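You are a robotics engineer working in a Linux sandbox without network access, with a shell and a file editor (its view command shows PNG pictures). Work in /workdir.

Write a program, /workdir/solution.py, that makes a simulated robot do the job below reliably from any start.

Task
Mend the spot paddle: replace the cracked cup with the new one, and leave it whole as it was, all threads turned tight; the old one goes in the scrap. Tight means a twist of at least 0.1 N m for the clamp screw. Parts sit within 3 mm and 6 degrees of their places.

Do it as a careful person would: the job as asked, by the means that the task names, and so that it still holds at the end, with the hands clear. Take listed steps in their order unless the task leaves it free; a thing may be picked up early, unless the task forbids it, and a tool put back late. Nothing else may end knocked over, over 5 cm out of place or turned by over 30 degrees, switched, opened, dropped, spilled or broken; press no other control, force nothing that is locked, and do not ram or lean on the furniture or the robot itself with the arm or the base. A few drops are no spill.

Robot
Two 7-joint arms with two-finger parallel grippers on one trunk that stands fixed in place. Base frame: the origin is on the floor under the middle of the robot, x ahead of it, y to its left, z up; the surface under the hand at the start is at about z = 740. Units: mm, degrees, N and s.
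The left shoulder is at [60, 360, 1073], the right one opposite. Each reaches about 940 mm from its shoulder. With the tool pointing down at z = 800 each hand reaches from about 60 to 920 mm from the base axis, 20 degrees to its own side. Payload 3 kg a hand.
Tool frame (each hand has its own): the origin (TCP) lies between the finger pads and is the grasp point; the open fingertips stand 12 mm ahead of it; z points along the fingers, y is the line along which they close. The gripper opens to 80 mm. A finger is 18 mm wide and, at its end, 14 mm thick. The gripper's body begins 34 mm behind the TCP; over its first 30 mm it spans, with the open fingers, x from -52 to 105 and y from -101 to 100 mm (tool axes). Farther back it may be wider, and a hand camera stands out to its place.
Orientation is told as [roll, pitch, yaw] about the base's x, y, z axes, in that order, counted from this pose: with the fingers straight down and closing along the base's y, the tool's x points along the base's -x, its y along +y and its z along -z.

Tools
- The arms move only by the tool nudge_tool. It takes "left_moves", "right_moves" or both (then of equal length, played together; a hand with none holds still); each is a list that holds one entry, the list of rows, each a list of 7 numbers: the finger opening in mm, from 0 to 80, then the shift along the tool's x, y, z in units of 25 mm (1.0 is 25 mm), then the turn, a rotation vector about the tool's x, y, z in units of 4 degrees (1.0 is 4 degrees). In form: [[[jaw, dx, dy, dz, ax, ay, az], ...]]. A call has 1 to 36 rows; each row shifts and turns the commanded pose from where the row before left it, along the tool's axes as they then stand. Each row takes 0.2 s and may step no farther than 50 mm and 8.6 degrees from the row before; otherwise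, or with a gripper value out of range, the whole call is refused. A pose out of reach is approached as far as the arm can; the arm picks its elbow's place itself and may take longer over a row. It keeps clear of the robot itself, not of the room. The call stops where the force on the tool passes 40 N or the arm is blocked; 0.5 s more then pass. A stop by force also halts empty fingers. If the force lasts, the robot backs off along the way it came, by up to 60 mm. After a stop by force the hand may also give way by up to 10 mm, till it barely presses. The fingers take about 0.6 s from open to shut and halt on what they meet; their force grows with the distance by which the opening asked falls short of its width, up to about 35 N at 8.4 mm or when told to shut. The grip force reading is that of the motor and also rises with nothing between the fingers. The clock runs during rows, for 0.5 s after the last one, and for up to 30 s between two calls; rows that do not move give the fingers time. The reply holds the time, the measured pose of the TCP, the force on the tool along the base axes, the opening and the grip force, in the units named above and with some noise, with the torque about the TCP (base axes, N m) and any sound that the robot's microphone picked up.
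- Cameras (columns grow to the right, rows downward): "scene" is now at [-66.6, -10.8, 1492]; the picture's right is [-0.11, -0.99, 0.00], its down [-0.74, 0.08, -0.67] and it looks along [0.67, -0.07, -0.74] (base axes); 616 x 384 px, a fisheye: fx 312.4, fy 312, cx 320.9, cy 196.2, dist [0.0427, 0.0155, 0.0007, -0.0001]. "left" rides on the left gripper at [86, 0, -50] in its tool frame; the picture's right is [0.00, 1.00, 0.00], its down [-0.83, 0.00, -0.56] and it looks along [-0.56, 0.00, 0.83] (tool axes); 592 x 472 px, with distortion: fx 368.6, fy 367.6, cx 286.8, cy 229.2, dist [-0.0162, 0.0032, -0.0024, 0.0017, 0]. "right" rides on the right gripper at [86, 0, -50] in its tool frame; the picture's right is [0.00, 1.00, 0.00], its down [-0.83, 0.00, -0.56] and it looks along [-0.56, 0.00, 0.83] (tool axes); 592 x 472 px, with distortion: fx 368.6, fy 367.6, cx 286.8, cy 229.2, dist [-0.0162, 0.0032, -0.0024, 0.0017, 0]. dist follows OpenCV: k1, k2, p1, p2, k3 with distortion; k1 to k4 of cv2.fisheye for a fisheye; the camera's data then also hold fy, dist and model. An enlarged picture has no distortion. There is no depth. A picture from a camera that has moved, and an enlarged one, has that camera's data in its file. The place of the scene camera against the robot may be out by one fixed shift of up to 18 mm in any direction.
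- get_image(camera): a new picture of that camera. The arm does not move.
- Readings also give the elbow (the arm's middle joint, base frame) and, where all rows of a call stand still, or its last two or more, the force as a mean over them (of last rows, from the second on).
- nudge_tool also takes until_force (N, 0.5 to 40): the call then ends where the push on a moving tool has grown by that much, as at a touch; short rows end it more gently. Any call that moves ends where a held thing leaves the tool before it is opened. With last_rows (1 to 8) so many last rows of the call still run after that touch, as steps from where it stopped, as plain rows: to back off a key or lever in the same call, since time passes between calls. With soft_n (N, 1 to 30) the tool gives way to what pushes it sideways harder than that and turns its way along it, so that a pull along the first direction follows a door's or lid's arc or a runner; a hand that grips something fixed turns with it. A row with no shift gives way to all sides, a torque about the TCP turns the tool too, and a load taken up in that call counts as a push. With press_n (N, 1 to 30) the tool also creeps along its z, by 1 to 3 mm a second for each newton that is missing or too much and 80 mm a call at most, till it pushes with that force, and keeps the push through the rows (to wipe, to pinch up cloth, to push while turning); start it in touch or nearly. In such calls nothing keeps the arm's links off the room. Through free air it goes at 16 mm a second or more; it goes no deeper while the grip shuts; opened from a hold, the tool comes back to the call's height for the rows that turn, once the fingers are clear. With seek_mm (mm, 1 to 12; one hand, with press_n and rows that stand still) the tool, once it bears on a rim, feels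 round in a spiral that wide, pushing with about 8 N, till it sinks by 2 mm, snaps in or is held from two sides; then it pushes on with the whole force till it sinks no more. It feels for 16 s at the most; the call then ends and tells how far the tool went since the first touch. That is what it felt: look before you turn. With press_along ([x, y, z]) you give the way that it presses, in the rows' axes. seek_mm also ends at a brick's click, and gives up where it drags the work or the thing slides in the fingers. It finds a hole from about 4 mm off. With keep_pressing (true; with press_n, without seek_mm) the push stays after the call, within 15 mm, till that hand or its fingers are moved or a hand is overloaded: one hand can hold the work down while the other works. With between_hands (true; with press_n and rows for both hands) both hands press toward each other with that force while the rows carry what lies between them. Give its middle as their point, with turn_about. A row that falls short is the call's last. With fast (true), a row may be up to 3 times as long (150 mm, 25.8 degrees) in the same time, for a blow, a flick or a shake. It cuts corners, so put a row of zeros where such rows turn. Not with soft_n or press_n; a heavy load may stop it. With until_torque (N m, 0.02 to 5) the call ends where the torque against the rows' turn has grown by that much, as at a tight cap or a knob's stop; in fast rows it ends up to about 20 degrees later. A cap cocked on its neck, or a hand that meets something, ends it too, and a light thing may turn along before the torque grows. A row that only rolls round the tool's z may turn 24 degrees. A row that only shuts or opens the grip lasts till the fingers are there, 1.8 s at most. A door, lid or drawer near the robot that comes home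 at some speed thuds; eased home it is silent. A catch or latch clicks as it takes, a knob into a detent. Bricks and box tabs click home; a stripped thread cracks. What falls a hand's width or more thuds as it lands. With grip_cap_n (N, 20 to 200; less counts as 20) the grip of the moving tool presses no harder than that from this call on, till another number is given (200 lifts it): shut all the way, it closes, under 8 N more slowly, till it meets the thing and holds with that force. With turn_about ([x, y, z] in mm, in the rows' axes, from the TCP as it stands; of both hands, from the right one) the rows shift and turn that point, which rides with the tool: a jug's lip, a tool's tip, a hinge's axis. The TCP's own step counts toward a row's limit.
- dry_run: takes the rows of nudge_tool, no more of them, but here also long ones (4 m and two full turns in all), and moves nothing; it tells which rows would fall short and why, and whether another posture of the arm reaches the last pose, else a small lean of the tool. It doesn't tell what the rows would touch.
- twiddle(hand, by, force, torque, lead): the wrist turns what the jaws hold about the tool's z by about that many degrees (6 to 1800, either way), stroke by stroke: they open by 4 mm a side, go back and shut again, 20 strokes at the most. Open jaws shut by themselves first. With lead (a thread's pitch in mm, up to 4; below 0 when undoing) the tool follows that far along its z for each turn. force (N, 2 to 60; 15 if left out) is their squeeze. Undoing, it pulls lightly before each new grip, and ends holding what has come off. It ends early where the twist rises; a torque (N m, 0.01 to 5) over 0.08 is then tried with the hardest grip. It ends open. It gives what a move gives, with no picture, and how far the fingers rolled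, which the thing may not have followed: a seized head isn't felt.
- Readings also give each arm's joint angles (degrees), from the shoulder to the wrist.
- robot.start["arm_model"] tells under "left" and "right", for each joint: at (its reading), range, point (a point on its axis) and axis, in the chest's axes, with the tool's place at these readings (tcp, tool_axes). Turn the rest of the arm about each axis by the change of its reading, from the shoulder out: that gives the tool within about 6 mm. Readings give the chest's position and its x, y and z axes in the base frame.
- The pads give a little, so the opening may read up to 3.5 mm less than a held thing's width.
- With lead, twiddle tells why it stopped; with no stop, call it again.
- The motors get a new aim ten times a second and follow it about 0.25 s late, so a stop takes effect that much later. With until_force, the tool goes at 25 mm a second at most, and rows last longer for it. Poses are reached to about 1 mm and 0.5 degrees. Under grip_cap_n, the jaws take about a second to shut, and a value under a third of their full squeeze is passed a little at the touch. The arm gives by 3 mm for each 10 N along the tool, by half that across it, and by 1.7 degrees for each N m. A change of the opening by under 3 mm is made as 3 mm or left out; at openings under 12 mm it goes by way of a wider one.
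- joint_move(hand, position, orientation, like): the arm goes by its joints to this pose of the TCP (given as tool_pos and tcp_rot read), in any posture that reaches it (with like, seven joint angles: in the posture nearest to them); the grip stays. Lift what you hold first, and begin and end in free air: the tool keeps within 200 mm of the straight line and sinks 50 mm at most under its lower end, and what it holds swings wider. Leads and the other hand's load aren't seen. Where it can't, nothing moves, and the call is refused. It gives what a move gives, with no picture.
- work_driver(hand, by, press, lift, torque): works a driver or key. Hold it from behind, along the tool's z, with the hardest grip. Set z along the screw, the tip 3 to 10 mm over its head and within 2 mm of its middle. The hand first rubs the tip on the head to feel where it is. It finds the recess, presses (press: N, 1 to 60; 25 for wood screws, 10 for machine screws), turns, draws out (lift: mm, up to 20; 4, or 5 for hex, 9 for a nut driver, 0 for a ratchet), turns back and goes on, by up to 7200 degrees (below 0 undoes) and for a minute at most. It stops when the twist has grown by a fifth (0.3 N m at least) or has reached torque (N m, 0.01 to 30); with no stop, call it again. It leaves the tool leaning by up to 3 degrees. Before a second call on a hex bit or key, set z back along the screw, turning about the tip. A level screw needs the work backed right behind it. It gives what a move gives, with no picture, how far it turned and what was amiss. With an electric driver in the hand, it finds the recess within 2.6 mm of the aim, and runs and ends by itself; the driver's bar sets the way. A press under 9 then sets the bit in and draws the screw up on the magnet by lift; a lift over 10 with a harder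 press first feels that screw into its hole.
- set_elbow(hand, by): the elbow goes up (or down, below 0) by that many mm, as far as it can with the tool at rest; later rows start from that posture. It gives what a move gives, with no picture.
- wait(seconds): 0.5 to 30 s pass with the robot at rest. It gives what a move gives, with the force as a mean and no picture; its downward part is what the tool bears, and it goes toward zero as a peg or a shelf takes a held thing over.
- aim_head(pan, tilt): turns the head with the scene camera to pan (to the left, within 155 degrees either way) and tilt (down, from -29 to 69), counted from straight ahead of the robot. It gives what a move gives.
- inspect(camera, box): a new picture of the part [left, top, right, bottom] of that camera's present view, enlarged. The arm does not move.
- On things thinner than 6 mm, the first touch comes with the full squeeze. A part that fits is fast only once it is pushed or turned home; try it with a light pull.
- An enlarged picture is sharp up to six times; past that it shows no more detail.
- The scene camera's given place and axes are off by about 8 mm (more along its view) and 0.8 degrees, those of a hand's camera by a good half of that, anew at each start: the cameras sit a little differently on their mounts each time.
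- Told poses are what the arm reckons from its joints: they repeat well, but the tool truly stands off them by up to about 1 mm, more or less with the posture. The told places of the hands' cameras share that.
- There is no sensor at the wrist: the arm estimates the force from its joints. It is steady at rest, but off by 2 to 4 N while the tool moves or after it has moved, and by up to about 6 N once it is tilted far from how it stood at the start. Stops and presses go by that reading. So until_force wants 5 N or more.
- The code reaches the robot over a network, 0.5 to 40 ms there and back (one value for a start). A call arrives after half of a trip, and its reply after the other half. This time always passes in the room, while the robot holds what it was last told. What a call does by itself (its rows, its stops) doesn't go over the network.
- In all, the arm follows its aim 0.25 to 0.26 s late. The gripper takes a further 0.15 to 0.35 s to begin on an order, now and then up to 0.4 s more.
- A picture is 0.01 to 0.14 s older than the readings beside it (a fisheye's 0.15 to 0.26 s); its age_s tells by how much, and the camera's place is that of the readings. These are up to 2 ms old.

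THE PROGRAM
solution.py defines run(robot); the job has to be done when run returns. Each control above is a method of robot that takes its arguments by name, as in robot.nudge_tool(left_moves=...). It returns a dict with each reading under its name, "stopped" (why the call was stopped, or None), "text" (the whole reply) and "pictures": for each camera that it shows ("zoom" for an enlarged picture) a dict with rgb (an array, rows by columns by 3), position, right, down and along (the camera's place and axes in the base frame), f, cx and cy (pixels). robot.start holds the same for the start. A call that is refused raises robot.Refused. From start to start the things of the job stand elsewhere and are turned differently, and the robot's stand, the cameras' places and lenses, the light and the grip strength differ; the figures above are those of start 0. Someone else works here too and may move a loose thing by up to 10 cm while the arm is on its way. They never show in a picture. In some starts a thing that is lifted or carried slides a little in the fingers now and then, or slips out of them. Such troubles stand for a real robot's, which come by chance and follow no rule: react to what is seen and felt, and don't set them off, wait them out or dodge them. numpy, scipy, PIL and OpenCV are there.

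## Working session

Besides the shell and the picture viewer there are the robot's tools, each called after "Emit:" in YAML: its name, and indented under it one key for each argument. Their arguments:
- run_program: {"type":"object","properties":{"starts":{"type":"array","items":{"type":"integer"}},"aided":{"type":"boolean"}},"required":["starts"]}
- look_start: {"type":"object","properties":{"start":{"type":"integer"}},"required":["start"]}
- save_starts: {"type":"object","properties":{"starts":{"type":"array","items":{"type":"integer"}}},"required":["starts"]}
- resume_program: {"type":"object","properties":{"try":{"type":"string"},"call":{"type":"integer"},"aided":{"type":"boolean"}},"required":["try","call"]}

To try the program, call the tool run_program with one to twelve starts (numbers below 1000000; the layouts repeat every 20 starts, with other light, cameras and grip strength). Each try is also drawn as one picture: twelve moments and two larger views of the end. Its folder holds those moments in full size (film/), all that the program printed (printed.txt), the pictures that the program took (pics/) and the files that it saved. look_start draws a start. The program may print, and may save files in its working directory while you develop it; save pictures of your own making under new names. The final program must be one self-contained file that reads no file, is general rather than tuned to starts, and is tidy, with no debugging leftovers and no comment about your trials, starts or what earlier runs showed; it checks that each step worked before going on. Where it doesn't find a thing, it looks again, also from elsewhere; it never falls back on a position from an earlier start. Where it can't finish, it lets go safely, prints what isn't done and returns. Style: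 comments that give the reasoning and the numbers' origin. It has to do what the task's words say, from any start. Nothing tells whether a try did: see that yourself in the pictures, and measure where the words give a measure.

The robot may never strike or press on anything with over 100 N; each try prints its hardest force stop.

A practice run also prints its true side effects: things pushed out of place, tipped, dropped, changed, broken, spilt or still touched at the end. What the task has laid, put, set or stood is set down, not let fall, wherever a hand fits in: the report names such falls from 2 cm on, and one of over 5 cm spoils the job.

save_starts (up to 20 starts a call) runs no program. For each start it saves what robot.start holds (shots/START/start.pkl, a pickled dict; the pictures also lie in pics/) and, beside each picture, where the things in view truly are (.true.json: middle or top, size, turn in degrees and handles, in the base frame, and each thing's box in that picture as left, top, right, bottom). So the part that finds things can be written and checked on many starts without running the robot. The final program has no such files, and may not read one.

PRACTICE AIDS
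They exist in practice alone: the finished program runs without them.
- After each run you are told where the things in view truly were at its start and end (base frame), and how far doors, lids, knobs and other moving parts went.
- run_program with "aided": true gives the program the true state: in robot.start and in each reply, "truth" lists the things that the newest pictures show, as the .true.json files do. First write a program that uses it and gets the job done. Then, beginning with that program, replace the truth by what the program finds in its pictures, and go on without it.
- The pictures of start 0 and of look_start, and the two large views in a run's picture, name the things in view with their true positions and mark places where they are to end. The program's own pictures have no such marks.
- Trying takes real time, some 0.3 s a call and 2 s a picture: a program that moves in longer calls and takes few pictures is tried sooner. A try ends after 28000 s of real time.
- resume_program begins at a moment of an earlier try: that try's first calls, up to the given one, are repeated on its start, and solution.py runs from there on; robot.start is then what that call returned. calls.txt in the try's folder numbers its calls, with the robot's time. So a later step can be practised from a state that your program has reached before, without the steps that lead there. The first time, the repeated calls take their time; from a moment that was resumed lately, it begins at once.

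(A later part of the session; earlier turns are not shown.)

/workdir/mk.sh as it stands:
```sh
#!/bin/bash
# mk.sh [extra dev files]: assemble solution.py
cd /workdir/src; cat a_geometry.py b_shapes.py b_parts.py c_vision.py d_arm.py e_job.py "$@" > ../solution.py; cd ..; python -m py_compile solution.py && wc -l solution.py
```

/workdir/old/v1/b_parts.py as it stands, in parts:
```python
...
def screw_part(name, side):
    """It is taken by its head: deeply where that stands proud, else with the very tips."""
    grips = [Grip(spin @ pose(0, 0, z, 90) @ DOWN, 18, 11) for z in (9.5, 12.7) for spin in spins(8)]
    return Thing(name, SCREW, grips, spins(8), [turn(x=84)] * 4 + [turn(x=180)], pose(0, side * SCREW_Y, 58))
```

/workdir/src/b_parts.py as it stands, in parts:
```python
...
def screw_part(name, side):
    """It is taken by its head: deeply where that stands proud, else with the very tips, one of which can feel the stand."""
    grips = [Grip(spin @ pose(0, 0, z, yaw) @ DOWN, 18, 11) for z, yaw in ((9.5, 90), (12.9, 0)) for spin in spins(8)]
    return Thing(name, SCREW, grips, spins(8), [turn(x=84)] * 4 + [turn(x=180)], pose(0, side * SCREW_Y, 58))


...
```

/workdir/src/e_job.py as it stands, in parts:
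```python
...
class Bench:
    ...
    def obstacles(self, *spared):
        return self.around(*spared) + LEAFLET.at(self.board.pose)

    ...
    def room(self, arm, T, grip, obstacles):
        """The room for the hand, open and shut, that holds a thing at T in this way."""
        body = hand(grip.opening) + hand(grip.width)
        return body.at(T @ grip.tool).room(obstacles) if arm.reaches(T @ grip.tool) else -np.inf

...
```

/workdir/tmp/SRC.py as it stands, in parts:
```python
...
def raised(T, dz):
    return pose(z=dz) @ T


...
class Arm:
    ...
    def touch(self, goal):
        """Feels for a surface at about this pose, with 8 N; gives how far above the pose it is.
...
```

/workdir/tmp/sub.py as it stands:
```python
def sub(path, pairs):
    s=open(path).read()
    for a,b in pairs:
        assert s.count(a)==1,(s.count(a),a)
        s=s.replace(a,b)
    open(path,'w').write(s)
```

```bash
cd /workdir && sed -n 252,372p src/e_job.py
```

```text
        """
        for searched in False, True:
            if place.base.lost:
                self.find(arm, place.base)
            grip = self.choose_grip(arm, thing, place)
            self.go(arm, raised(place.pose, place.depth + HOVER) @ self.choose_twin(arm, thing, grip, place) @ grip.tool)
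            place.base.lost = not (self.fit(place.base, [arm.view()]) or searched)
            if not place.base.lost:
                return

    def locate(self, arm, thing, place, haunts):
        """Brings the open hand over a thing and measures where that is.  Gives the grip to take it by."""
        whole = thing.place.base if thing.place else thing
        for searched in False, True:
            for lost in place.base, whole:
                if lost.lost:
                    self.find(arm, lost, haunts if lost is thing else ())
            grip = self.choose_grip(arm, thing, place)
            arm.jaw = grip.opening
            if not self.go(arm, thing.where @ grip.tool @ pose(z=-HOVER)):
                self.failed.append(grip)
                raise Mishap(f"the hand did not get to the {thing.name}")
            views = [arm.view()]
            whole.lost = not (self.fit(whole, views) or searched or whole is self.stand)
            arrived = whole is thing and not thing.lost and norm((thing.pose - place.pose)[:3, 3]) < 20
            if arrived and place.base in (self.carrier, self.tray):  # these are loose, and may have been pushed along
                place.base.lost = not (self.fit(place.base, views) or searched)
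            if not (whole.lost or place.base.lost):
                return grip

    def pick(self, arm, thing, grip):
        T = thing.where
        goal = T @ grip.tool
        arm.jaw = grip.opening
        self.failed.append(grip)  # till it holds
        arm.move(goal @ pose(z=-16))
        short = arm.lower(goal @ pose(z=-2))
        if short < 1.5:
            # Where the tips have to get within a hair of something, they feel for it.
            near = self.room(arm, raised(T, -1.5), grip, self.obstacles(thing)) < 0
            short = arm.touch(raised(goal, -0.9)) if near else 0
            short *= short > -1.6  # else they felt nothing
            arm.move(raised(goal, short), 1.5, free=False)
        if short > 2.5:
            raise Mishap(f"the fingers met something beside the {thing.name}")
        arm.grip = Grip(inv(T) @ arm.pose, grip.opening, grip.width)
        arm.set_jaw(0)
        thing.loosen()
        if not arm.grasps():
            raise Mishap(f"the fingers missed the {thing.name}")
        # The fingers centre the thing between them and turn it square to them.
        slid = as_nudge(inv(grip.tool) @ arm.grip.tool) * [1, 0, 1, 0, 1, 0]
        arm.load, arm.grip.tool, self.failed = thing, grip.tool @ nudge(slid), []
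        # What jams on the pins takes the carrier along, which drags the arm down by 4 mm
        # or more.  The cover is pulled briskly, so that the carrier's inertia helps.
        goal = arm.aim
        for height in 9, 18, 27, 36:
            if not arm.move(raised(goal, height), 9 if thing is self.cover else 4.5, free=False) or arm.lag < -3:
                arm.load = None
                arm.lower(goal)
                raise Mishap(f"the {thing.name} did not come free")
        arm.heard = ""

    def put(self, arm, place):
        """Lines the load up over a place and lowers it; where it misses, it is tried a little aside."""
        thing = arm.load
        if thing is self.driver:
            return self.lay_down(arm)
        twin = self.choose_twin(arm, thing, arm.grip, place)
        for peck in PECKS if place.play < 3 else PECKS[:1]:
            self.line_up(arm, place, twin)
            grip = arm.grip.tool
            end = place.pose @ pose(*peck) @ twin @ grip
            for height in 6, 3:
                arm.move(raised(end, place.depth + height), rest=1)
            if place.base is self.carrier and norm(grip[:2, 3]) > 10:
                # Held beside its holes, a part that misses the pins tips in the
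                # fingers under less force than the arm can feel.  But it shows.
                arm.lower(raised(end, max(place.depth - 6, place.fall)))
                arm.check_grip()
            if apart(grip, arm.grip.tool)[1] < 2.5 and arm.lower(raised(end, place.fall)) < 1.8:
                arm.load, thing.pose = None, place.pose @ twin
                return self.let_go(arm)
            arm.move(raised(arm.aim, place.depth + 5), 4)
        self.avoid(thing, place)
        raise Mishap(f"the {thing.name} did not go into its place")

    def line_up(self, arm, place, twin):
        """Brings the load 16 mm over the way in, and measures it and the place till both stay as they are."""
        thing = arm.load

        def over():
            return raised(place.pose, place.depth + 16) @ twin @ arm.grip.tool
        for _ in range(4):
            goal = over()
            # A hand that leans much sees too little of the carrier, and has little room there.
            if (self.room(arm, place.release @ twin, arm.grip, self.obstacles()) < -1.5
                    or place.base is self.carrier and tilt(goal) < 170):
                raise Mishap(f"the {thing.name} has to be taken another way")
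            if not self.go(arm, goal):
                self.avoid(thing, place)
                raise Mishap(f"the hand did not get the {thing.name} to its place")
            arm.check_grip()
            # A cup hides all of the carrier, and the other parts too much of it to trust a wide correction.
            if place.play < 3 and thing is not self.new:
                seen = self.fit(place.base, [arm.view()], place.base.pose, (0.6, 0.6, 0.2, 0.1, 0.1, 0.4))
                if not seen and place.base is self.carrier:
                    raise Mishap("the carrier is not where it was")
            if max(apart(goal, over())) < 4:
                return

    def avoid(self, thing, place):
        if place.base is self.board:
            self.taken += thing.shape.at(place.pose)

    def let_go(self, arm):
        """Opens the fingers and draws them straight back."""
        arm.set_jaw(max(arm.grip.opening if arm.grip else 18, arm.jaw))
        arm.move(arm.aim @ pose(z=-30))

    def recover(self, arm, mishap):
```

```bash
cd /workdir && cat src/x_dev.py; cat t28.py; diff <(cat src/a_geometry.py src/b_shapes.py src/b_parts.py src/c_vision.py src/d_arm.py src/e_job.py) old/final_b.py
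```

```text
# ---- development only: logging, and staged drops
import pickle, io, time, traceback
from PIL import Image
DROP = None
LOG = open('log.txt', 'w', buffering=1); _print = print
def log(*a): _print(*a, file=LOG)
def print(*a): _print(f"[{ST['t']:.0f}s #{ST['n']}]", *a); log('!!', *a)
ST = dict(t=0, n=0, truth=[], k=0, bench=None)
np.set_printoptions(suppress=True, precision=1, linewidth=200)
class Log:
    def __init__(s, robot): s.r = robot; s.start = robot.start; s.Refused = robot.Refused
    def __getattr__(s, name):
        def call(**kw):
            if DROP and name == 'nudge_tool': r = DROP(s.r, kw) or s.r.nudge_tool(**kw)
            else: r = getattr(s.r, name)(**kw)
            ST['grip'] = max(ST.get('grip', 0), r.get('right_grasp_force', 0)); ST['n'] += 1; ST['t'] = r.get('time', ST['t']); ST['truth'] = r.get('truth', ST['truth'])
            if name not in ('get_image', 'inspect'):
                h = 'right' if 'right_moves' in kw or kw.get('hand') == 'right' else 'left'
                log(f"  {ST['n']} {r['time']} {h[0]} {r[h+'_tool_pos']} {r[h+'_tcp_rot']} F{r[h+'_wrist_force']} T{r[h+'_wrist_torque'][2]} {[t['yaw'] for t in ST['truth'] if t['name'] == 'clamp screw']} gap {r[h+'_finger_gap']} j7 {r[h+'_joint angles'][6]}",
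                    (r['stopped'] or '').replace('the force on the tool', 'F').replace('stopped in ', '')[:70], r.get('heard', ''))
                if name == 'twiddle': log('TWIDDLE', r['stopped'], r.get('fingers rolled'), r.get('strokes'), [(t['centre'][1], t['yaw']) for t in ST['truth'] if t['name'] == 'clamp screw'])
            return r
        return call
def terr(thing, T):
    names = {'carrier': 'paddle carrier', 'scrap tray': 'red scrap tray', 'pad strip': 'rubber pad strip', 'left screw': 'clamp screw', 'right screw': 'clamp screw', 'screwdriver': 'cross screwdriver'}
    c = [t for t in ST['truth'] if t['name'] == names.get(thing.name, thing.name) and 'centre' in t]
    if not c: return ''
    m = carry(T, thing.shape.middle); t = min(c, key=lambda t: norm(m - t['centre']))
    return f"ERR {m - t['centre']} yaw {(heading(T) - t['yaw']) % 180 - 90:.1f} tilt {tilt(T):.0f}/{t['tilt']}"
def overlay(view, shape, T, around):
    im = np.clip(view.rgb, 0, 255).astype('uint8').copy(); e = view.shown(shape, T, around).edges
    if len(e):
        uv = view.pixels(e[:, :3], T); f, ac, w = view.match(e, T, 2); ok = (norm(f - uv, axis=1) < 1.2) & (w > .1)
        for u, o in zip(uv, ok): cv2.circle(im, tuple(np.round(u * 16).astype(int)), 12, (0, 255, 0) if o else (255, 0, 0), -1, cv2.LINE_AA, 4)
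    return im
def snap_shot(tag, views, shape, T, around):
    ST['k'] += 1; Image.fromarray(np.hstack([overlay(v, shape, T, around) for v in views])).save(f"v{ST['k']:03d}_{tag.replace(' ', '')}.jpg", quality=88); return ST['k']
def flat(s): return s.edges, s.spots, s.solids
def png(p):
    p = dict(p); b = io.BytesIO(); Image.fromarray(np.asarray(p['rgb'], np.uint8)).save(b, 'png', compress_level=1); p['rgb'] = b.getvalue(); return p
def dump(tag, views, **kw):
    pickle.dump(dict(views=[(png(v.raw), v.pose, flat(v.hiding), v.rawcast) for v in views], truth=ST['truth'], **kw), open(f"d{ST['k']:03d}_{tag.replace(' ', '')}.pkl", 'wb'))
_vi = View.__init__
def _v(self, picture, camera, hiding, cast): _vi(self, picture, camera, hiding, cast); self.raw = picture; self.rawcast = cast
View.__init__ = _v
_support = support; SUP = []
def support(shape, T, views, around):
    r = _support(shape, T, views, around); SUP.append((r, shape, T, views, around)); del SUP[:-4]; return r
_fit = Bench.fit
def fit(self, thing, views, *a, **k):
    old = thing.pose; ok = _fit(self, thing, views, *a, **k); r, shape, T, _, around = SUP[-1]
    n = snap_shot(thing.name + ('' if ok else 'X'), views, shape, T, around)
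    if not ok or len(views) > 1: dump('fit' + thing.name, views, name=thing.name, start=a[0] if a else old, T=T, shape=flat(shape), around=flat(around))
    log(f"FIT v{n} {thing.name} {ok} {r[0]:.2f} {r[1]:.2f} at {as_nudge(T)}", '' if old is None else f"moved {as_nudge(inv(old) @ T)}", terr(thing, T)); return ok
Bench.fit = fit
_seek = Bench.seek
def seek(self, thing, att, views, point, radius):
    t0 = time.process_time(); T = _seek(self, thing, att, views, point, radius); around = self.around(thing); shape = self.shape_of(thing)
    n = snap_shot('seek' + thing.name, views, shape, SAME if T is None else T, around)
    if len(views) > 1 and len(att) == len(thing.lies): dump('seek' + thing.name, views, name=thing.name, T=T, point=point, radius=radius, shape=flat(shape), around=flat(around))
    log(f"SEEK v{n} {thing.name}", None if T is None else (as_nudge(T), np.round(_support(shape, T, views, around), 2).tolist(), terr(thing, T)), round(time.process_time() - t0, 1)); return T
Bench.seek = seek
_cg = Arm.check_grip
def check_grip(self, *a):
    old = self.grip.tool; r = _cg(self, *a); _, shape, _, views, _ = SUP[-1]; n = snap_shot('held' + self.load.name, views, shape, inv(self.grip.tool), Shape())
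    if _support(shape, inv(self.grip.tool), views, Shape())[0] < 0.6 or self.load.name == 'screwdriver': dump('held' + self.load.name, views, name=self.load.name, old=old, tool=self.pose)
    log(f"HELD v{n} {self.load.name}", round(float(_support(shape, inv(self.grip.tool), views, Shape())[0]), 2), as_nudge(inv(old) @ self.grip.tool), terr(self.load, self.pose @ inv(self.grip.tool)), *(['tip', carry(inv(self.grip.tool), np.array([TIP, 0, 0])), 'grasp', inv(self.grip.tool)[:3, 3]] if self.load.name == 'screwdriver' else []))
    return r
Arm.check_grip = check_grip
def traced(name):
    f = getattr(Bench, name)
    def g(self, *a, **k):
        ST['bench'] = self
        log(f"> {name}", *[x.name if hasattr(x, 'name') else f"{x.base.name} {as_nudge(x.offset)}" if isinstance(x, Place) else as_nudge(x.tool) if isinstance(x, Grip) else x for x in a if not isinstance(x, list)]); return f(self, *a, **k)
    setattr(Bench, name, g)
for _n in 'calibrate bring pick put find confirm spin straddle stand_up lay_down gauge drive use_driver'.split(): traced(_n)
_proud = Bench.proud
def proud(self):
    h = _proud(self); log('PROUD', round(h, 1), 'grip', ST.get('grip')); return h
Bench.proud = proud
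_strain = Bench.strain
def strain(self, arm, a):
    r = _strain(self, arm, a); log('STRAIN', a, round(r, 2), [t['yaw'] for t in ST['truth'] if t['name'] == 'clamp screw']); return r
Bench.strain = strain
STAGE = 0
RNG = np.random.default_rng(int(time.time() * 1000) % 2 ** 31)
_send = Arm.send
def send(self, steps, free=False, **o):
    if ST.get('armed') and self.load and free and len(steps) > 7:
        ST['armed'] = False; k = int(RNG.integers(1, len(steps) - 5)); log('STAGED drop at row', k, 'of', len(steps))
        steps = steps[:k] + [(min(80, self.grip.width + 16), v) for _, v in steps[k:k + 3]] + [(min(80, self.grip.width + 16), STILL)] * 3 + [(0, STILL)] * 5
    return _send(self, steps, free, **o)
Arm.send = send
_pick = Bench.pick
def pick(self, arm, thing, grip):
    ST['armed'] = False; _pick(self, arm, thing, grip); ST['armed'] = thing not in self.screws and ST.pop('fresh', False) and RNG.random() < STAGE
Bench.pick = pick
_bring = Bench.bring
def bring(self, *a): ST['fresh'] = True; return _bring(self, *a)
Bench.bring = bring
_ud = Bench.use_driver
def use_driver(self, *a): ST['fresh'] = True; return _ud(self, *a)
Bench.use_driver = use_driver
_run = run
def run(robot):
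    t0 = time.process_time()
    try: _run(Log(robot))
    except Exception: _print(traceback.format_exc()[-900:])
    _print('cpu', round(time.process_time() - t0))
import glob,re,numpy as np
P=re.compile(r'\s+(\d+) ([\d.]+) r \[([-\d.]+), ([-\d.]+), ([-\d.]+)\] \[.*?\] F\[([-\d.]+), ([-\d.]+), ([-\d.]+)\].* gap ([-\d.]+) j7 \S+ ?(.*)')
rows=[]
for f in sorted(glob.glob('runs/03[3-9]*/log.txt')+glob.glob('runs/0[45]*/log.txt')):
    L=open(f).read().split('\n'); bars=[]
    for i,l in enumerate(L):
        nxt=[P.match(x) for x in L[i+1:i+12]]; nxt=[m for m in nxt if m]
        if l.startswith('> straddle') and len(nxt)>6:
            c=[m for m in nxt[:7] if float(m[8])>4 and 816<float(m[5])<820]
            if c: bars.append(float(c[0][5]))
        if re.match(r'> pick right .* screw \[ *-?0. +-?0. +12.9',l) and len(nxt)>6:
            m=nxt[3]; rows.append((f[5:17],float(m[3]),float(m[4]),float(m[5])-785,float(m[8]),'STOP' in m[10] or 'passed' in m[10],np.mean(bars[-3:])-818 if bars else np.nan,float(nxt[5][5])-float(m[5]),float(nxt[5][9]),float(nxt[1][5])))
a=np.array([r[1:] for r in rows],float); print(len(a))
ok=(a[:,3]>3)|(a[:,4]>0)
print('felt',ok.sum(),'stand z-785: mean %.2f sd %.2f min %.1f max %.1f'%(a[ok,2].mean(),a[ok,2].std(),a[ok,2].min(),a[ok,2].max()))
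d=(a[:,2]-a[:,5])[ok]; d=d[~np.isnan(d)]; print('minus bar: mean %.2f sd %.2f min %.1f max %.1f'%(d.mean(),d.std(),d.min(),d.max()))
print('grip height over contact: mean %.2f sd %.2f min %.1f max %.1f'%(a[ok,6].mean(),a[ok,6].std(),a[ok,6].min(),a[ok,6].max()))
print('after lower (aim 787.9): mean %.2f sd %.2f'%(a[:,8].mean(),a[:,8].std()))
for x in sorted(set(np.round(a[:,0]/50)*50)):
    s=np.round(a[:,0]/50)*50==x; print(x,s.sum(),'stops',a[s,4].sum(),'z %.2f sd %.2f'%(a[s&ok,2].mean(),a[s&ok,2].std()))
print(np.round(a[ok][np.argsort(a[ok,6])][-8:],1)); print(np.round(a[ok][np.argsort(a[ok,2])][[0,1,2,-3,-2,-1]],1))
1004,1007c1004,1006
<         # A flat part finds its long edges also when it is far off along them, most easily
<         # in a single view.  Glare may take the colour from over half of a glossy thing.
<         needed = SURE if thing not in (self.strip, self.bar, self.cover) else 0.75 if len(views) == 1 else 0.7
<         if edges < needed or colours < 0.4:
---
>         # A flat part finds its long edges also when it is far off along them,
>         # and glare may take the colour from over half of a glossy thing.
>         if edges < (0.75 if thing in (self.strip, self.bar, self.cover) else SURE) or colours < 0.4:
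1036,1041c1035,1036
<             if max(shares) > 0.3:
<                 views = self.orbit(arm, carry(T, shape.middle), 170)
<                 for _ in range(3):  # only from near does it show how a slim thing is rolled about its length
<                     T = refine(shape, T, views, [2, 2, 2, 8, 8, 8], around)
<                 if self.fit(thing, views, T, [2] * 6):
<                     return
---
>             if max(shares) > 0.3 and self.fit(thing, self.orbit(arm, carry(T, shape.middle), 170), T, [2] * 6):
>                 return
```

```bash
cd /workdir && python t28.py; ls runs | tail -30; grep -n -A14 "> pick right left screw \[ *-\?0. *-\?0. *12.9" runs/051_start316/log.txt | cut -c1-190 | head -60
```

```text
58
felt 58 stand z-785: mean 0.27 sd 0.26 min -0.3 max 1.2
minus bar: mean 0.09 sd 0.26 min -0.5 max 1.0
grip height over contact: mean 0.66 sd 0.42 min -0.2 max 1.3
after lower (aim 787.9): mean 787.87 sd 0.38
350.0 20 stops 6.0 z 0.30 sd 0.30
400.0 20 stops 3.0 z 0.22 sd 0.17
450.0 14 stops 0.0 z 0.32 sd 0.28
500.0 4 stops 0.0 z 0.20 sd 0.30
[[ 4.652e+02 -1.852e+02  3.000e-01  8.500e+00  0.000e+00  2.000e-01
   1.100e+00  9.200e+00  7.878e+02]
 [ 4.147e+02 -1.800e+02 -2.000e-01  5.200e+00  0.000e+00  0.000e+00
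   1.100e+00  9.400e+00  7.885e+02]
 [ 3.645e+02 -1.843e+02  1.000e-01  1.300e+00  1.000e+00  0.000e+00
   1.100e+00  9.300e+00  7.886e+02]
 [ 4.642e+02 -2.799e+02  3.000e-01  1.210e+01  0.000e+00  3.000e-01
   1.100e+00  9.000e+00  7.880e+02]
 [ 4.654e+02 -2.344e+02  7.000e-01  8.400e+00  0.000e+00  5.000e-01
   1.200e+00  9.100e+00  7.887e+02]
 [ 3.650e+02 -2.299e+02  3.000e-01 -6.000e-01  1.000e+00  1.000e-01
   1.200e+00  9.200e+00  7.874e+02]
 [ 4.159e+02 -1.292e+02  0.000e+00  1.170e+01  0.000e+00  0.000e+00
   1.300e+00  9.200e+00  7.885e+02]
 [ 4.155e+02 -1.796e+02  1.000e-01  1.110e+01  0.000e+00  3.000e-01
   1.300e+00  9.400e+00  7.879e+02]]
[[ 4.658e+02 -2.301e+02 -3.000e-01  9.000e+00  0.000e+00 -5.000e-01
   0.000e+00  9.500e+00  7.875e+02]
 [ 5.147e+02 -1.297e+02 -3.000e-01  6.000e+00  0.000e+00  0.000e+00
   7.000e-01  9.500e+00  7.876e+02]
 [ 3.636e+02 -2.298e+02 -3.000e-01  3.300e+00  1.000e+00 -0.000e+00
   8.000e-01  9.200e+00  7.873e+02]
 [ 4.654e+02 -2.344e+02  7.000e-01  8.400e+00  0.000e+00  5.000e-01
   1.200e+00  9.100e+00  7.887e+02]
 [ 3.648e+02 -2.302e+02  7.000e-01  0.000e+00  1.000e+00  1.000e-01
  -2.000e-01  9.600e+00  7.879e+02]
 [ 3.650e+02 -2.288e+02  1.200e+00 -6.000e-01  1.000e+00  2.000e-01
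  -2.000e-01  9.000e+00  7.872e+02]]
048_start244
048_start305
049_start165
049_start321
049_start322
049_start323
049_start324
049_start326
049_start327
049_start328
049_start329
049_start330
050_start312
050_start313
050_start314
050_start315
050_start316
050_start317
050_start318
050_start319
050_start401
050_start404
050_start405
050_start410
051_start316
051_start410
052_start410
053_start410
054_start410
055_start410
332:> pick right left screw [  0.    0.   12.9   0.  180.    0. ]
333-  306 628.5 r [364.8, -186.0, 802.0] [-0.1, -0.2, 0.1] F[-1.7, 1.4, 0.9] T0.06 [104.0, 132.0] gap 18.1 j7 -22.5  
334-  307 631.0 r [365.4, -185.8, 788.2] [-0.1, -0.2, 0.1] F[1.5, 1.3, 0.7] T0.01 [104.0, 132.0] gap 18.1 j7 -24.7  
335-  308 631.8 r [365.2, -185.9, 787.5] [-0.1, -0.2, 0.1] F[0.9, 1.3, 1.6] T0.06 [104.0, 132.0] gap 18.1 j7 -24.9  
336-  309 635.7 r [365.2, -185.7, 785.4] [0.0, -0.1, 0.1] F[-2.2, -0.8, 10.3] T0.11 [104.0, 132.0] gap 18.1 j7 -25.3  
337-  310 636.8 r [364.9, -185.8, 786.3] [-0.1, -0.2, 0.1] F[-0.5, 1.3, 0.2] T0.03 [104.0, 132.0] gap 18.1 j7 -25.0  
338-  311 637.9 r [364.9, -185.8, 786.3] [-0.1, -0.2, 0.1] F[-0.5, 1.3, 0.2] T0.03 [104.0, 132.0] gap 9.2 j7 -25.1  
339-  312 638.8 r [364.9, -185.9, 795.2] [-0.1, -0.2, 0.1] F[-1.5, 1.0, -0.6] T0.04 [104.0, 132.0] gap 9.2 j7 -23.6  
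340-  313 639.7 r [364.7, -185.5, 804.2] [-0.1, -0.2, 0.1] F[-0.3, 1.6, -0.4] T0.04 [104.0, 132.0] gap 9.2 j7 -22.0  
341-  314 640.6 r [365.1, -186.0, 813.4] [-0.1, -0.2, 0.1] F[-1.7, 3.7, -1.0] T0.16 [104.0, 132.0] gap 9.2 j7 -20.6  
342-  315 641.5 r [365.0, -186.4, 822.3] [-0.1, -0.2, 0.1] F[-1.6, 2.0, -0.6] T0.09 [104.0, 132.0] gap 9.2 j7 -19.1  
343-> put right carrier [ 0. 36. 62.  0.  0.  0.]
344-  316 644.5 r [404.5, -14.0, 857.9] [0.1, -0.1, -0.1] F[-0.6, 0.0, -0.7] T0.09 [104.0, 132.0] gap 9.2 j7 4.3  
345-HELD v57 left screw 0.77 [-0.1 -0.1  0.2  0.2  0.3  0. ] ERR [0.8 0.3 0.4] yaw -14.1 tilt 0/0
346-FIT v58 carrier True 0.88 0.83 at [404.9 -50.4 748.   -0.   -0.1  -0.4] moved [ 0.2 -0.2 -0.1 -0.   0.  -0.2] ERR [-0.2 -0.2 -0.5] yaw -0.4 tilt 0/0
```

```bash
cd /workdir && python - <<'EOF'
import sys; sys.path.insert(0,'tmp')
from sub import sub
sub('src/e_job.py', [("""            # Where the tips have to get within a hair of something, they feel for it.
            near = self.room(arm, raised(T, -1.5), grip, self.obstacles(thing)) < 0
            short = arm.touch(raised(goal, -0.9)) if near else 0
            short *= short > -1.6  # else they felt nothing
""", """            # Where the tips have to get within 0.9 mm of something on the carrier, they feel for it.  What
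            # is fixed to the board would knock the arm back, so there they stay twice as far off instead.
            short = 0.9 if self.room(arm, raised(T, -1.5), grip, self.obstacles(thing)) < 0 else 0
            if short and thing.place and thing.place.base is self.carrier:
                short = arm.touch(raised(goal, -0.9))
                short *= short > -1.6  # else they felt nothing
""")])
sub('src/b_parts.py', [("else with the very tips, one of which can feel the stand.", "else with the very tips.")])
EOF
./mk.sh x_dev.py
```

```text
1637 solution.py
```

Emit:
run_program:
  starts: [410,316,318,313]
  aided: true

```text
start 410: the program ran to its end; ended at 1085 s after 536 calls; force stops 0; side effects: none; picture: runs/056_start410/film.png
truly, at the start (base frame, mm): new cup middle [563.0, 223.0, 765.0], turned 171.0 degrees; clamp bar middle [405.0, -50.0, 801.0], turned -90.0 degrees; screw cover middle [405.0, -50.0, 813.0], turned -90.0 degrees; cracked cup middle [364.0, -50.0, 783.0], turned -90.0 degrees; scrap top [525.0, -190.0, 752.0], turned -90.0 degrees; spot paddle leaflet middle [756.0, -105.0, 873.0], turned -82.0 degrees; red scrap tray middle [525.0, -190.0, 760.0], turned -90.0 degrees; cross screwdriver middle [385.0, -308.0, 763.0], turned 0.0 degrees; spot paddle board middle [435.0, -50.0, 756.0], turned -90.0 degrees; paddle carrier middle [377.0, -50.0, 780.0], turned -90.0 degrees; grey sorting bin middle [900.0, -445.0, 767.0], turned -90.0 degrees
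truly, at the end (base frame, mm): new cup middle [363.0, -51.0, 783.0], turned -91.0 degrees; rubber pad strip middle [404.0, -52.0, 794.0], turned -91.0 degrees; clamp bar middle [404.0, -52.0, 801.0], turned -91.0 degrees; clamp screw middle [404.0, -88.0, 796.0], turned 87.0 degrees; screw cover middle [404.0, -52.0, 813.0], turned -90.0 degrees; cracked cup middle [525.0, -190.0, 769.0], turned 0.0 degrees; scrap top [525.0, -190.0, 752.0], turned -90.0 degrees; sponge middle [590.0, 720.0, 820.0]; disinfectant spray middle [580.0, 867.0, 917.0], turned 0.0 degrees; cross screwdriver middle [387.0, -306.0, 763.0], turned 0.0 degrees
truly, parts that move: disinfectant spray trigger turns from 0 (shut) to 22 (open) degrees: -0 at the start, -0 to -0 on the way, -0 at the end
[1078s #533] The paddle is mended.
cpu 82

start 316: the program ran to its end; ended at 1071 s after 535 calls; force stops 0; side effects: none; picture: runs/056_start316/film.png
truly, at the start (base frame, mm): new cup middle [528.0, 50.0, 765.0], turned -15.0 degrees; clamp bar middle [405.0, -50.0, 801.0], turned -90.0 degrees; screw cover middle [405.0, -50.0, 813.0], turned -90.0 degrees; cracked cup middle [364.0, -50.0, 783.0], turned -90.0 degrees; scrap top [525.0, -190.0, 752.0], turned -90.0 degrees; red scrap tray middle [525.0, -190.0, 760.0], turned -90.0 degrees; spot paddle board middle [435.0, -50.0, 756.0], turned -90.0 degrees; cross screwdriver middle [385.0, -308.0, 763.0], turned 0.0 degrees; paddle carrier middle [377.0, -50.0, 780.0], turned -90.0 degrees; spot paddle leaflet middle [749.0, -68.0, 873.0], turned -84.0 degrees; grey sorting bin middle [900.0, -445.0, 767.0], turned -90.0 degrees
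truly, at the end (base frame, mm): new cup middle [363.0, -52.0, 783.0], turned -90.0 degrees; rubber pad strip middle [404.0, -51.0, 794.0], turned -89.0 degrees; clamp bar middle [404.0, -51.0, 801.0], turned -89.0 degrees; clamp screw middle [404.0, -87.0, 796.0], turned 123.0 degrees; screw cover middle [404.0, -51.0, 813.0], turned -90.0 degrees; cracked cup middle [525.0, -191.0, 769.0], turned -180.0 degrees; scrap top [525.0, -190.0, 752.0], turned -90.0 degrees; sponge middle [590.0, 720.0, 820.0]; disinfectant spray middle [580.0, 867.0, 917.0], turned 0.0 degrees; cross screwdriver middle [387.0, -307.0, 763.0], turned -2.0 degrees
truly, parts that move: disinfectant spray trigger turns from 0 (shut) to 22 (open) degrees: -0 at the start, -0 to -0 on the way, -0 at the end
[1063s #532] The paddle is mended.
cpu 85

start 318: the program ran to its end; ended at 1114 s after 558 calls; force stops 1, the hardest at 40 N; side effects: none; picture: runs/056_start318/film.png
truly, at the start (base frame, mm): new cup middle [535.0, 109.0, 765.0], turned 159.0 degrees; clamp bar middle [405.0, 50.0, 801.0], turned -90.0 degrees; screw cover middle [405.0, 50.0, 813.0], turned -90.0 degrees; cracked cup middle [364.0, 50.0, 783.0], turned -90.0 degrees; scrap top [525.0, -90.0, 752.0], turned -90.0 degrees; spot paddle leaflet middle [728.0, 102.0, 873.0], turned -92.0 degrees; red scrap tray middle [525.0, -90.0, 760.0], turned -90.0 degrees; cross screwdriver middle [385.0, -208.0, 763.0], turned 0.0 degrees; spot paddle board middle [435.0, 50.0, 756.0], turned -90.0 degrees; paddle carrier middle [377.0, 50.0, 780.0], turned -90.0 degrees; grey sorting bin middle [900.0, -345.0, 767.0], turned -90.0 degrees; yellow sorting bin middle [900.0, 445.0, 767.0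], turned -90.0 degrees
truly, at the end (base frame, mm): new cup middle [364.0, 50.0, 783.0], turned -89.0 degrees; rubber pad strip middle [405.0, 51.0, 794.0], turned -89.0 degrees; clamp bar middle [405.0, 51.0, 801.0], turned -89.0 degrees; clamp screw middle [405.0, 15.0, 796.0], turned 96.0 degrees; screw cover middle [405.0, 51.0, 813.0], turned -89.0 degrees; cracked cup middle [525.0, -90.0, 769.0], turned -90.0 degrees; scrap top [525.0, -90.0, 752.0], turned -90.0 degrees; sponge middle [590.0, 820.0, 820.0]; disinfectant spray middle [580.0, 967.0, 917.0], turned 0.0 degrees
[464s #201] Trying again: the pad strip did not come free.
[1108s #555] The paddle is mended.
cpu 86

start 313: the program ran to its end; ended at 1054 s after 521 calls; force stops 0; side effects: none; picture: runs/056_start313/film.png
truly, at the start (base frame, mm): new cup middle [587.0, 167.0, 765.0], turned -164.0 degrees; rubber pad strip middle [455.0, -50.0, 794.0], turned -90.0 degrees; clamp bar middle [455.0, -50.0, 801.0], turned -90.0 degrees; screw cover middle [455.0, -50.0, 813.0], turned -90.0 degrees; cracked cup middle [414.0, -50.0, 783.0], turned -90.0 degrees; scrap top [575.0, -190.0, 752.0], turned -90.0 degrees; cross screwdriver middle [435.0, -308.0, 763.0], turned 0.0 degrees; red scrap tray middle [575.0, -190.0, 760.0], turned -90.0 degrees; paddle carrier middle [427.0, -50.0, 780.0], turned -90.0 degrees; spot paddle board middle [485.0, -50.0, 756.0], turned -90.0 degrees; spot paddle leaflet middle [810.0, -92.0, 873.0], turned -89.0 degrees
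truly, at the end (base frame, mm): new cup middle [414.0, -51.0, 783.0], turned -90.0 degrees; rubber pad strip middle [454.0, -51.0, 794.0], turned -90.0 degrees; clamp bar middle [455.0, -51.0, 801.0], turned -90.0 degrees; clamp screw middle [454.0, -87.0, 796.0], turned 118.0 degrees; screw cover middle [454.0, -51.0, 813.0], turned -90.0 degrees; cracked cup middle [575.0, -191.0, 769.0], turned 180.0 degrees; scrap top [575.0, -190.0, 752.0], turned -90.0 degrees; sponge middle [640.0, 720.0, 820.0]; disinfectant spray middle [630.0, 867.0, 917.0], turned 0.0 degrees; cross screwdriver middle [438.0, -306.0, 763.0], turned 0.0 degrees
truly, parts that move: disinfectant spray trigger turns from 0 (shut) to 22 (open) degrees: -0 at the start, -0 to -0 on the way, -0 at the end
[1047s #518] The paddle is mended.
cpu 82
```

```bash
cd /workdir && grep -n -i "passed\|STOP\|!!" runs/056_start318/log.txt | cut -c1-220; n=$(grep -n "!! Trying" runs/056_start318/log.txt | head -1 | cut -d: -f1); sed -n "$((n-22)),$((n+28))p" runs/056_start318/log.txt | cut -c1-200
```

```text
207:  200 462.9 l [405.0, 6.2, 804.4] [-0.3, -0.2, -89.1] F[-2.3, 0.4, 1.2] T0.17 [138.0, 136.0] gap 21.1 j7 -81.4 row 1 (left hand): F passed its limit at 40 N (the readings are from a 
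209:!! Trying again: the pad strip did not come free.
642:!! The paddle is mended.
> put left board [-65. 190.   8.   0.   0.   0.]
  183 440.8 l [368.4, 240.6, 789.8] [-0.2, -0.5, -89.2] F[-2.2, -0.7, -0.4] T0.18 [138.0, 136.0] gap 20.8 j7 -116.9  
HELD v30 clamp bar 0.82 [-0.5  0.2  0.8 -0.   0.6  0.1] ERR [ 0.1  0.3 -0.7] yaw -0.1 tilt 1/1
  185 442.4 l [368.2, 240.2, 779.2] [0.0, -0.1, -89.7] F[-0.8, 0.7, 1.3] T0.11 [138.0, 136.0] gap 20.8 j7 -120.9  
  186 443.3 l [368.3, 240.2, 776.0] [0.0, 0.0, -89.7] F[-1.8, -1.1, 1.0] T0.1 [138.0, 136.0] gap 20.8 j7 -122.0  
  187 444.2 l [368.7, 240.2, 774.3] [0.0, -0.1, -89.7] F[-1.6, -0.7, 0.4] T0.13 [138.0, 136.0] gap 20.8 j7 -122.6  
  188 445.3 l [368.7, 240.2, 774.3] [0.0, 0.0, -89.7] F[-1.6, -0.8, 0.9] T0.14 [138.0, 136.0] gap 33.9 j7 -122.6  
  189 446.6 l [368.9, 240.0, 803.9] [0.0, -0.1, -89.7] F[-1.0, 1.6, 0.0] T0.14 [138.0, 136.0] gap 33.9 j7 -111.2  
  190 448.4 l [368.9, 239.7, 809.9] [0.0, -0.1, -89.7] F[0.6, 1.8, -1.4] T0.22 [138.0, 136.0] gap 33.9 j7 -107.7  
FIT v31 clamp bar True 0.94 0.86 at [368.5 240.  755.8  -0.1   0.    0.4] moved [-0.4  0.1 -0.1 -0.1  0.   0.1] ERR [-0.5  1.   0.3] yaw 0.4 tilt 0/0
> bring left pad strip board [ -8. 190.   8.   0.   0.   0.]
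  192 451.4 l [405.8, 5.8, 849.5] [-0.3, -0.2, -89.1] F[-0.1, 0.8, -1.8] T0.13 [138.0, 136.0] gap 27.8 j7 -76.5  
FIT v32 carrier True 0.84 0.93 at [404.3  52.  747.8  -0.   -0.1   0.7] moved [-0.5  0.5 -0.2 -0.  -0.  -0.1] ERR [ 0.2  0.7 -0.7] yaw 0.7 tilt 0/0
> pick left pad strip [  0.  -46.   12.9 127.3 127.3   0. ]
  194 453.0 l [405.5, 6.3, 821.8] [-0.3, -0.2, -89.1] F[-2.0, 0.8, 1.4] T0.22 [138.0, 136.0] gap 27.8 j7 -79.6  
  195 455.5 l [404.9, 6.2, 806.3] [-0.2, -0.3, -89.1] F[-0.5, -0.5, 1.0] T0.2 [138.0, 136.0] gap 27.8 j7 -81.3  
  196 456.2 l [404.8, 6.1, 806.4] [-0.3, -0.3, -89.1] F[-0.5, -0.5, 1.0] T0.19 [138.0, 136.0] gap 27.8 j7 -81.2  
  197 460.1 l [405.0, 6.2, 804.0] [-0.4, -0.3, -89.1] F[-2.7, 1.7, 9.8] T0.16 [138.0, 136.0] gap 28.2 j7 -81.6  
  198 461.3 l [405.0, 6.2, 804.2] [-0.3, -0.2, -89.1] F[-1.3, 0.3, 1.8] T0.18 [138.0, 136.0] gap 27.8 j7 -81.5  
  199 462.4 l [405.0, 6.2, 804.4] [-0.3, -0.2, -89.1] F[-1.2, -0.6, 1.4] T0.23 [138.0, 136.0] gap 21.1 j7 -81.5  
  200 462.9 l [405.0, 6.2, 804.4] [-0.3, -0.2, -89.1] F[-2.3, 0.4, 1.2] T0.17 [138.0, 136.0] gap 21.1 j7 -81.4 row 1 (left hand): F passed its limit at 40 N (the readings are from a 
  201 463.7 l [404.8, 6.0, 805.4] [0.4, 0.0, -89.1] F[-0.8, 0.1, -0.4] T0.2 [138.0, 136.0] gap 21.1 j7 -81.0  
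!! Trying again: the pad strip did not come free.
  202 465.3 l [404.8, 6.1, 805.4] [0.4, 0.0, -89.1] F[-0.6, 0.1, -0.3] T0.19 [138.0, 136.0] gap 28.2 j7 -81.0  
  203 466.6 l [404.4, 6.2, 834.8] [0.4, 0.0, -89.1] F[-2.4, -0.4, -2.8] T0.13 [138.0, 136.0] gap 28.2 j7 -77.9  
> confirm left pad strip carrier [ 0.  0. 44.  0.  0.  0.]
  204 468.8 l [405.5, 6.2, 868.4] [-0.1, 0.1, -89.6] F[-0.6, -1.1, -0.1] T0.23 [138.0, 136.0] gap 28.2 j7 -74.7  
FIT v33 carrier True 0.73 0.81 at [405.1  52.9 748.   -0.    0.   -0.7] moved [ 0.8  0.9  0.2 -0.   0.1 -1.3] ERR [ 0.1  1.3 -0.4] yaw -0.7 tilt 0/0
  206 470.8 l [404.8, 6.4, 850.2] [-0.1, 0.1, -89.6] F[-1.3, -0.9, 2.0] T0.17 [138.0, 136.0] gap 28.2 j7 -76.6  
FIT v34 pad strip True 0.93 1.00 at [404.6  52.4 791.8   0.   -0.1   0.4] moved [ 0.4  0.4  0.   0.  -0.  -0.3] ERR [-0.4  0.4  0.3] yaw 0.4 tilt 0/0
> pick left pad strip [  0.  -46.   12.9 127.3 127.3   0. ]
  208 472.3 l [404.2, 6.3, 820.5] [-0.1, 0.2, -89.6] F[-1.7, 0.9, 2.2] T0.24 [138.0, 136.0] gap 28.2 j7 -79.8  
  209 474.8 l [404.8, 5.8, 807.0] [-0.1, 0.1, -89.6] F[-3.4, 0.6, 2.8] T0.15 [138.0, 136.0] gap 28.2 j7 -81.2  
  210 475.5 l [404.8, 5.9, 805.7] [-0.1, 0.1, -89.6] F[-2.2, -0.1, 3.8] T0.17 [138.0, 136.0] gap 28.2 j7 -81.3  
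  211 476.6 l [404.9, 5.9, 805.7] [-0.1, 0.1, -89.6] F[-2.1, -0.2, 3.9] T0.15 [138.0, 136.0] gap 21.1 j7 -81.3  
  212 477.5 l [404.5, 5.9, 814.4] [-0.1, 0.1, -89.5] F[-0.7, 0.9, -1.1] T0.2 [138.0, 136.0] gap 21.1 j7 -80.4  
  213 478.4 l [404.5, 5.9, 823.5] [-0.1, 0.1, -89.6] F[-1.5, 0.4, -1.9] T0.16 [138.0, 136.0] gap 21.1 j7 -79.5  
  214 479.4 l [404.5, 5.9, 832.4] [-0.1, 0.1, -89.6] F[0.2, -0.5, -2.1] T0.12 [138.0, 136.0] gap 21.1 j7 -78.5  
  215 480.3 l [404.7, 6.3, 841.7] [-0.1, 0.1, -89.6] F[-3.0, -0.4, -2.3] T0.25 [138.0, 136.0] gap 21.1 j7 -77.6  
> put left board [ -8. 190.   8.   0.   0.   0.]
  216 483.6 l [425.7, 193.3, 785.8] [-0.1, 0.1, -89.6] F[-1.9, 0.5, 0.9] T0.25 [138.0, 136.0] gap 21.1 j7 -109.5  
HELD v35 pad strip 0.95 [-0.4  0.1  0.1  0.   0.5 -0.6] ERR [-0.3  1.1  0.1] yaw 0.8 tilt 0/0
  218 485.1 l [425.9, 193.5, 775.0] [0.1, 0.6, -88.8] F[0.0, 0.8, 0.4] T0.22 [138.0, 136.0] gap 21.1 j7 -110.4  
  219 486.0 l [426.0, 193.4, 772.8] [0.1, 0.6, -88.8] F[-0.1, 0.5, 0.7] T0.13 [138.0, 136.0] gap 21.1 j7 -110.8  
  220 486.9 l [426.0, 193.4, 770.3] [0.1, 0.6, -88.8] F[-0.5, 0.3, 0.2] T0.05 [138.0, 136.0] gap 21.1 j7 -110.8  
  221 488.3 l [425.9, 193.4, 770.4] [0.1, 0.6, -89.3] F[-0.8, 0.6, 0.4] T0.05 [138.0, 136.0] gap 28.2 j7 -111.3  
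  222 489.6 l [426.2, 193.0, 800.3] [0.1, 0.5, -89.3] F[-2.5, -1.3, -1.6] T0.16 [138.0, 136.0] gap 28.2 j7 -105.2  
  223 491.3 l [426.2, 193.7, 808.0] [-0.1, 0.1, -89.8] F[0.6, -0.1, -1.9] T0.06 [138.0, 136.0] gap 28.2 j7 -104.6  
FIT v36 pad strip True 0.95 1.00 at [425.8 240.2 756.   -0.   -0.   -0. ] moved [-0.1 -0.1  0.1 -0.  -0.  -0.4] ERR [-0.2  0.2  0.5] yaw -0.0 tilt 0/0
> bring right cracked cup scrap tray [41.   0.  26.7  0.   0.   0. ]
> confirm right cracked cup scrap tray [41.   0.  26.7  0.   0.   0. ]
```

```bash
cd /workdir && for s in 410 316 318 313; do echo == $s; grep -A12 "> pick right .* screw \[ *-\?0. *-\?0. *12.9" runs/056_start$s/log.txt | grep -v "^--" | awk 'NR%13>=3 && NR%13<=7 || /HELD/' | cut -c1-140; done
```

```text
== 410
  308 636.7 r [365.6, -185.3, 788.0] [0.1, 0.0, 0.3] F[0.4, -0.8, 0.6] T0.2 [133.0, 124.0] gap 17.9 j7 -25.4  
  309 637.5 r [365.3, -185.4, 786.4] [0.1, 0.0, 0.3] F[0.8, -0.9, 1.8] T0.17 [133.0, 124.0] gap 17.9 j7 -25.6  
  310 638.4 r [365.3, -185.4, 786.4] [0.1, 0.0, 0.3] F[0.6, -0.9, 1.9] T0.17 [133.0, 124.0] gap 9.4 j7 -25.6  
  311 639.3 r [365.4, -185.9, 795.7] [0.1, 0.1, 0.3] F[0.1, -0.4, 1.0] T0.17 [133.0, 124.0] gap 9.4 j7 -24.2  
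  312 640.2 r [365.2, -185.8, 804.4] [0.1, 0.1, 0.3] F[-0.9, -1.7, 0.0] T0.13 [133.0, 124.0] gap 9.4 j7 -22.8  
HELD v60 left screw 0.78 [ 0.2 -0.1  0.8 -0.2  0.4 -0. ] ERR [ 0.6 -0.1  0.7] yaw -42.7 tilt 0/0
  353 760.1 r [365.3, -231.1, 787.9] [-0.1, 0.0, 0.2] F[0.2, -0.1, 0.6] T0.16 [128.0, 124.0] gap 17.9 j7 -33.3  
  354 760.9 r [365.3, -230.9, 786.9] [-0.1, 0.0, 0.2] F[-0.2, -0.6, 1.5] T0.11 [128.0, 124.0] gap 17.9 j7 -33.5  
  355 762.0 r [365.3, -230.9, 786.9] [-0.1, 0.0, 0.2] F[-0.3, -0.6, 1.5] T0.1 [128.0, 124.0] gap 8.8 j7 -33.5  
  356 762.9 r [365.5, -230.6, 795.2] [-0.1, 0.0, 0.2] F[0.3, -1.5, -0.4] T0.14 [128.0, 124.0] gap 8.8 j7 -32.1  
  357 763.8 r [365.3, -231.0, 804.3] [-0.1, 0.0, 0.2] F[0.8, -0.8, 0.6] T0.25 [128.0, 124.0] gap 8.8 j7 -30.6  
HELD v67 right screw 0.83 [-0.3 -0.1  0.6  0.1  0.3 -0. ] ERR [ 1.  -1.   0.8] yaw -33.8 tilt 0/0
== 316
  306 625.4 r [365.0, -185.4, 787.4] [-0.1, 0.1, -0.2] F[-0.6, 0.2, 0.2] T0.15 [126.0, 140.0] gap 18.1 j7 -8.3  
  307 626.1 r [365.1, -185.6, 786.5] [-0.1, 0.1, -0.2] F[0.7, 0.8, 0.1] T0.17 [126.0, 140.0] gap 18.1 j7 -8.7  
  308 627.2 r [365.1, -185.6, 786.5] [-0.1, 0.1, -0.2] F[0.7, 0.9, 0.0] T0.16 [126.0, 140.0] gap 9.2 j7 -8.7  
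  309 628.1 r [365.0, -184.9, 795.3] [-0.1, 0.1, -0.1] F[-0.1, 0.7, -0.5] T-0.04 [126.0, 140.0] gap 9.2 j7 -4.8  
  310 629.0 r [364.5, -184.7, 804.2] [-0.1, 0.1, -0.1] F[0.4, 1.3, -1.6] T0.0 [126.0, 140.0] gap 9.1 j7 -0.6  
HELD v57 left screw 0.76 [-0.3 -0.1  0.4  0.   0.7 -0. ] ERR [ 0.6 -0.2 -0.1] yaw -35.1 tilt 1/1
  351 749.0 r [364.9, -230.4, 787.8] [0.1, -0.1, 0.1] F[0.2, 1.6, 0.7] T0.04 [122.0, 140.0] gap 18.1 j7 -19.5  
  352 749.7 r [365.2, -230.3, 786.8] [0.1, -0.1, 0.2] F[-1.4, 1.8, 1.9] T0.0 [122.0, 140.0] gap 18.1 j7 -20.1  
  353 750.6 r [365.2, -230.3, 786.8] [0.1, -0.1, 0.2] F[-1.3, 1.8, 1.9] T0.0 [122.0, 140.0] gap 9.2 j7 -20.1  
  354 751.5 r [364.5, -230.4, 795.5] [0.1, -0.1, 0.2] F[0.7, 0.7, -0.8] T-0.03 [122.0, 140.0] gap 9.2 j7 -15.4  
  355 752.4 r [365.3, -230.2, 804.4] [0.0, -0.1, 0.2] F[-1.0, 1.9, -0.5] T-0.18 [122.0, 140.0] gap 9.2 j7 -10.3  
HELD v64 right screw 0.82 [ 0.1 -0.1  0.7  0.1  0.5  0. ] ERR [ 0.1 -0.   0.1] yaw -50.5 tilt 0/0
== 318
  324 652.6 r [365.9, -85.3, 787.7] [0.1, 0.0, 0.1] F[2.3, 1.9, 0.8] T-0.18 [138.0, 136.0] gap 17.9 j7 -3.7  
  325 653.3 r [366.4, -85.1, 786.6] [0.2, 0.0, 0.1] F[2.5, 1.5, 1.4] T-0.18 [138.0, 136.0] gap 17.9 j7 -3.9  
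  326 654.4 r [366.4, -85.1, 786.6] [0.2, 0.0, 0.1] F[2.4, 1.5, 1.1] T-0.16 [138.0, 136.0] gap 9.0 j7 -3.9  
  327 655.3 r [365.7, -84.8, 795.8] [0.2, 0.0, 0.2] F[0.6, 0.7, -1.2] T-0.24 [138.0, 136.0] gap 9.0 j7 -2.3  
  328 656.2 r [366.1, -85.1, 804.3] [0.2, 0.0, 0.1] F[0.9, 0.6, -1.4] T-0.33 [138.0, 136.0] gap 9.0 j7 -0.7  
HELD v63 left screw 0.83 [ 0.2 -0.3  0.2 -0.   0.4 -0. ] ERR [0.7 0.4 0.5] yaw -47.9 tilt 0/0
  369 774.8 r [366.1, -129.8, 788.2] [-0.1, 0.1, 0.5] F[1.1, 1.3, 0.4] T-0.15 [147.0, 136.0] gap 17.9 j7 -12.1  
  370 775.5 r [366.2, -129.7, 787.0] [-0.1, 0.1, 0.6] F[1.4, 1.2, 0.4] T-0.17 [147.0, 136.0] gap 17.9 j7 -12.4  
  371 776.6 r [366.2, -129.7, 787.0] [-0.1, 0.1, 0.6] F[1.5, 1.3, 0.2] T-0.16 [147.0, 136.0] gap 9.0 j7 -12.4  
  372 777.5 r [366.2, -129.5, 796.6] [-0.1, 0.1, 0.6] F[1.3, 0.7, -2.8] T-0.24 [147.0, 136.0] gap 9.0 j7 -10.1  
  373 778.5 r [365.1, -129.8, 804.7] [-0.1, 0.1, 0.6] F[1.5, 1.1, -2.1] T-0.12 [147.0, 136.0] gap 9.0 j7 -8.4  
HELD v70 right screw 0.78 [ 0.1 -0.3  0.1 -0.   0.3 -0. ] ERR [1.4 0.3 0.1] yaw -45.0 tilt 0/0
== 313
  306 622.7 r [415.1, -185.1, 787.2] [0.0, -0.1, 0.0] F[2.2, 0.5, 0.9] T0.02 [136.0, 143.0] gap 17.4 j7 53.7  
  307 623.4 r [415.6, -185.1, 786.4] [0.0, -0.1, 0.0] F[1.1, 0.5, 1.8] T0.05 [136.0, 143.0] gap 17.4 j7 53.9  
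  308 624.5 r [415.6, -185.1, 786.3] [0.0, -0.1, 0.0] F[1.1, 0.7, 1.8] T0.05 [136.0, 143.0] gap 9.3 j7 53.9  
  309 625.5 r [415.2, -184.9, 795.4] [0.0, -0.1, 0.0] F[1.5, 1.0, 1.0] T0.06 [136.0, 143.0] gap 9.3 j7 51.4  
  310 626.4 r [415.1, -185.1, 804.3] [0.0, -0.1, 0.0] F[0.5, 1.3, 0.8] T-0.12 [136.0, 143.0] gap 9.3 j7 48.8  
HELD v60 left screw 0.75 [ 0.4 -0.1  0.8  0.1  0.4 -0. ] ERR [-0.1  0.1  0.9] yaw -46.0 tilt 0/0
  351 744.8 r [415.7, -229.7, 788.0] [0.1, 0.1, 0.1] F[0.9, 0.6, 1.4] T0.08 [131.0, 143.0] gap 18.0 j7 53.1  
  352 745.5 r [415.4, -229.6, 786.9] [0.1, 0.1, 0.1] F[0.9, 0.0, 2.1] T0.14 [131.0, 143.0] gap 18.0 j7 53.4  
  353 746.8 r [415.4, -229.6, 786.9] [0.1, 0.1, 0.1] F[0.8, 0.1, 2.1] T0.14 [131.0, 143.0] gap 8.7 j7 53.4  
  354 747.8 r [415.3, -229.8, 795.3] [0.1, 0.2, 0.1] F[1.1, 0.4, 0.0] T-0.1 [131.0, 143.0] gap 8.7 j7 50.5  
  355 748.7 r [415.9, -229.7, 804.5] [0.1, 0.1, 0.1] F[0.7, 0.3, 0.4] T-0.1 [131.0, 143.0] gap 8.7 j7 47.3  
HELD v67 right screw 0.76 [-0.1  0.1  0.5 -0.   0.5 -0. ] ERR [0.  0.2 0.6] yaw -53.9 tilt 0/0
```

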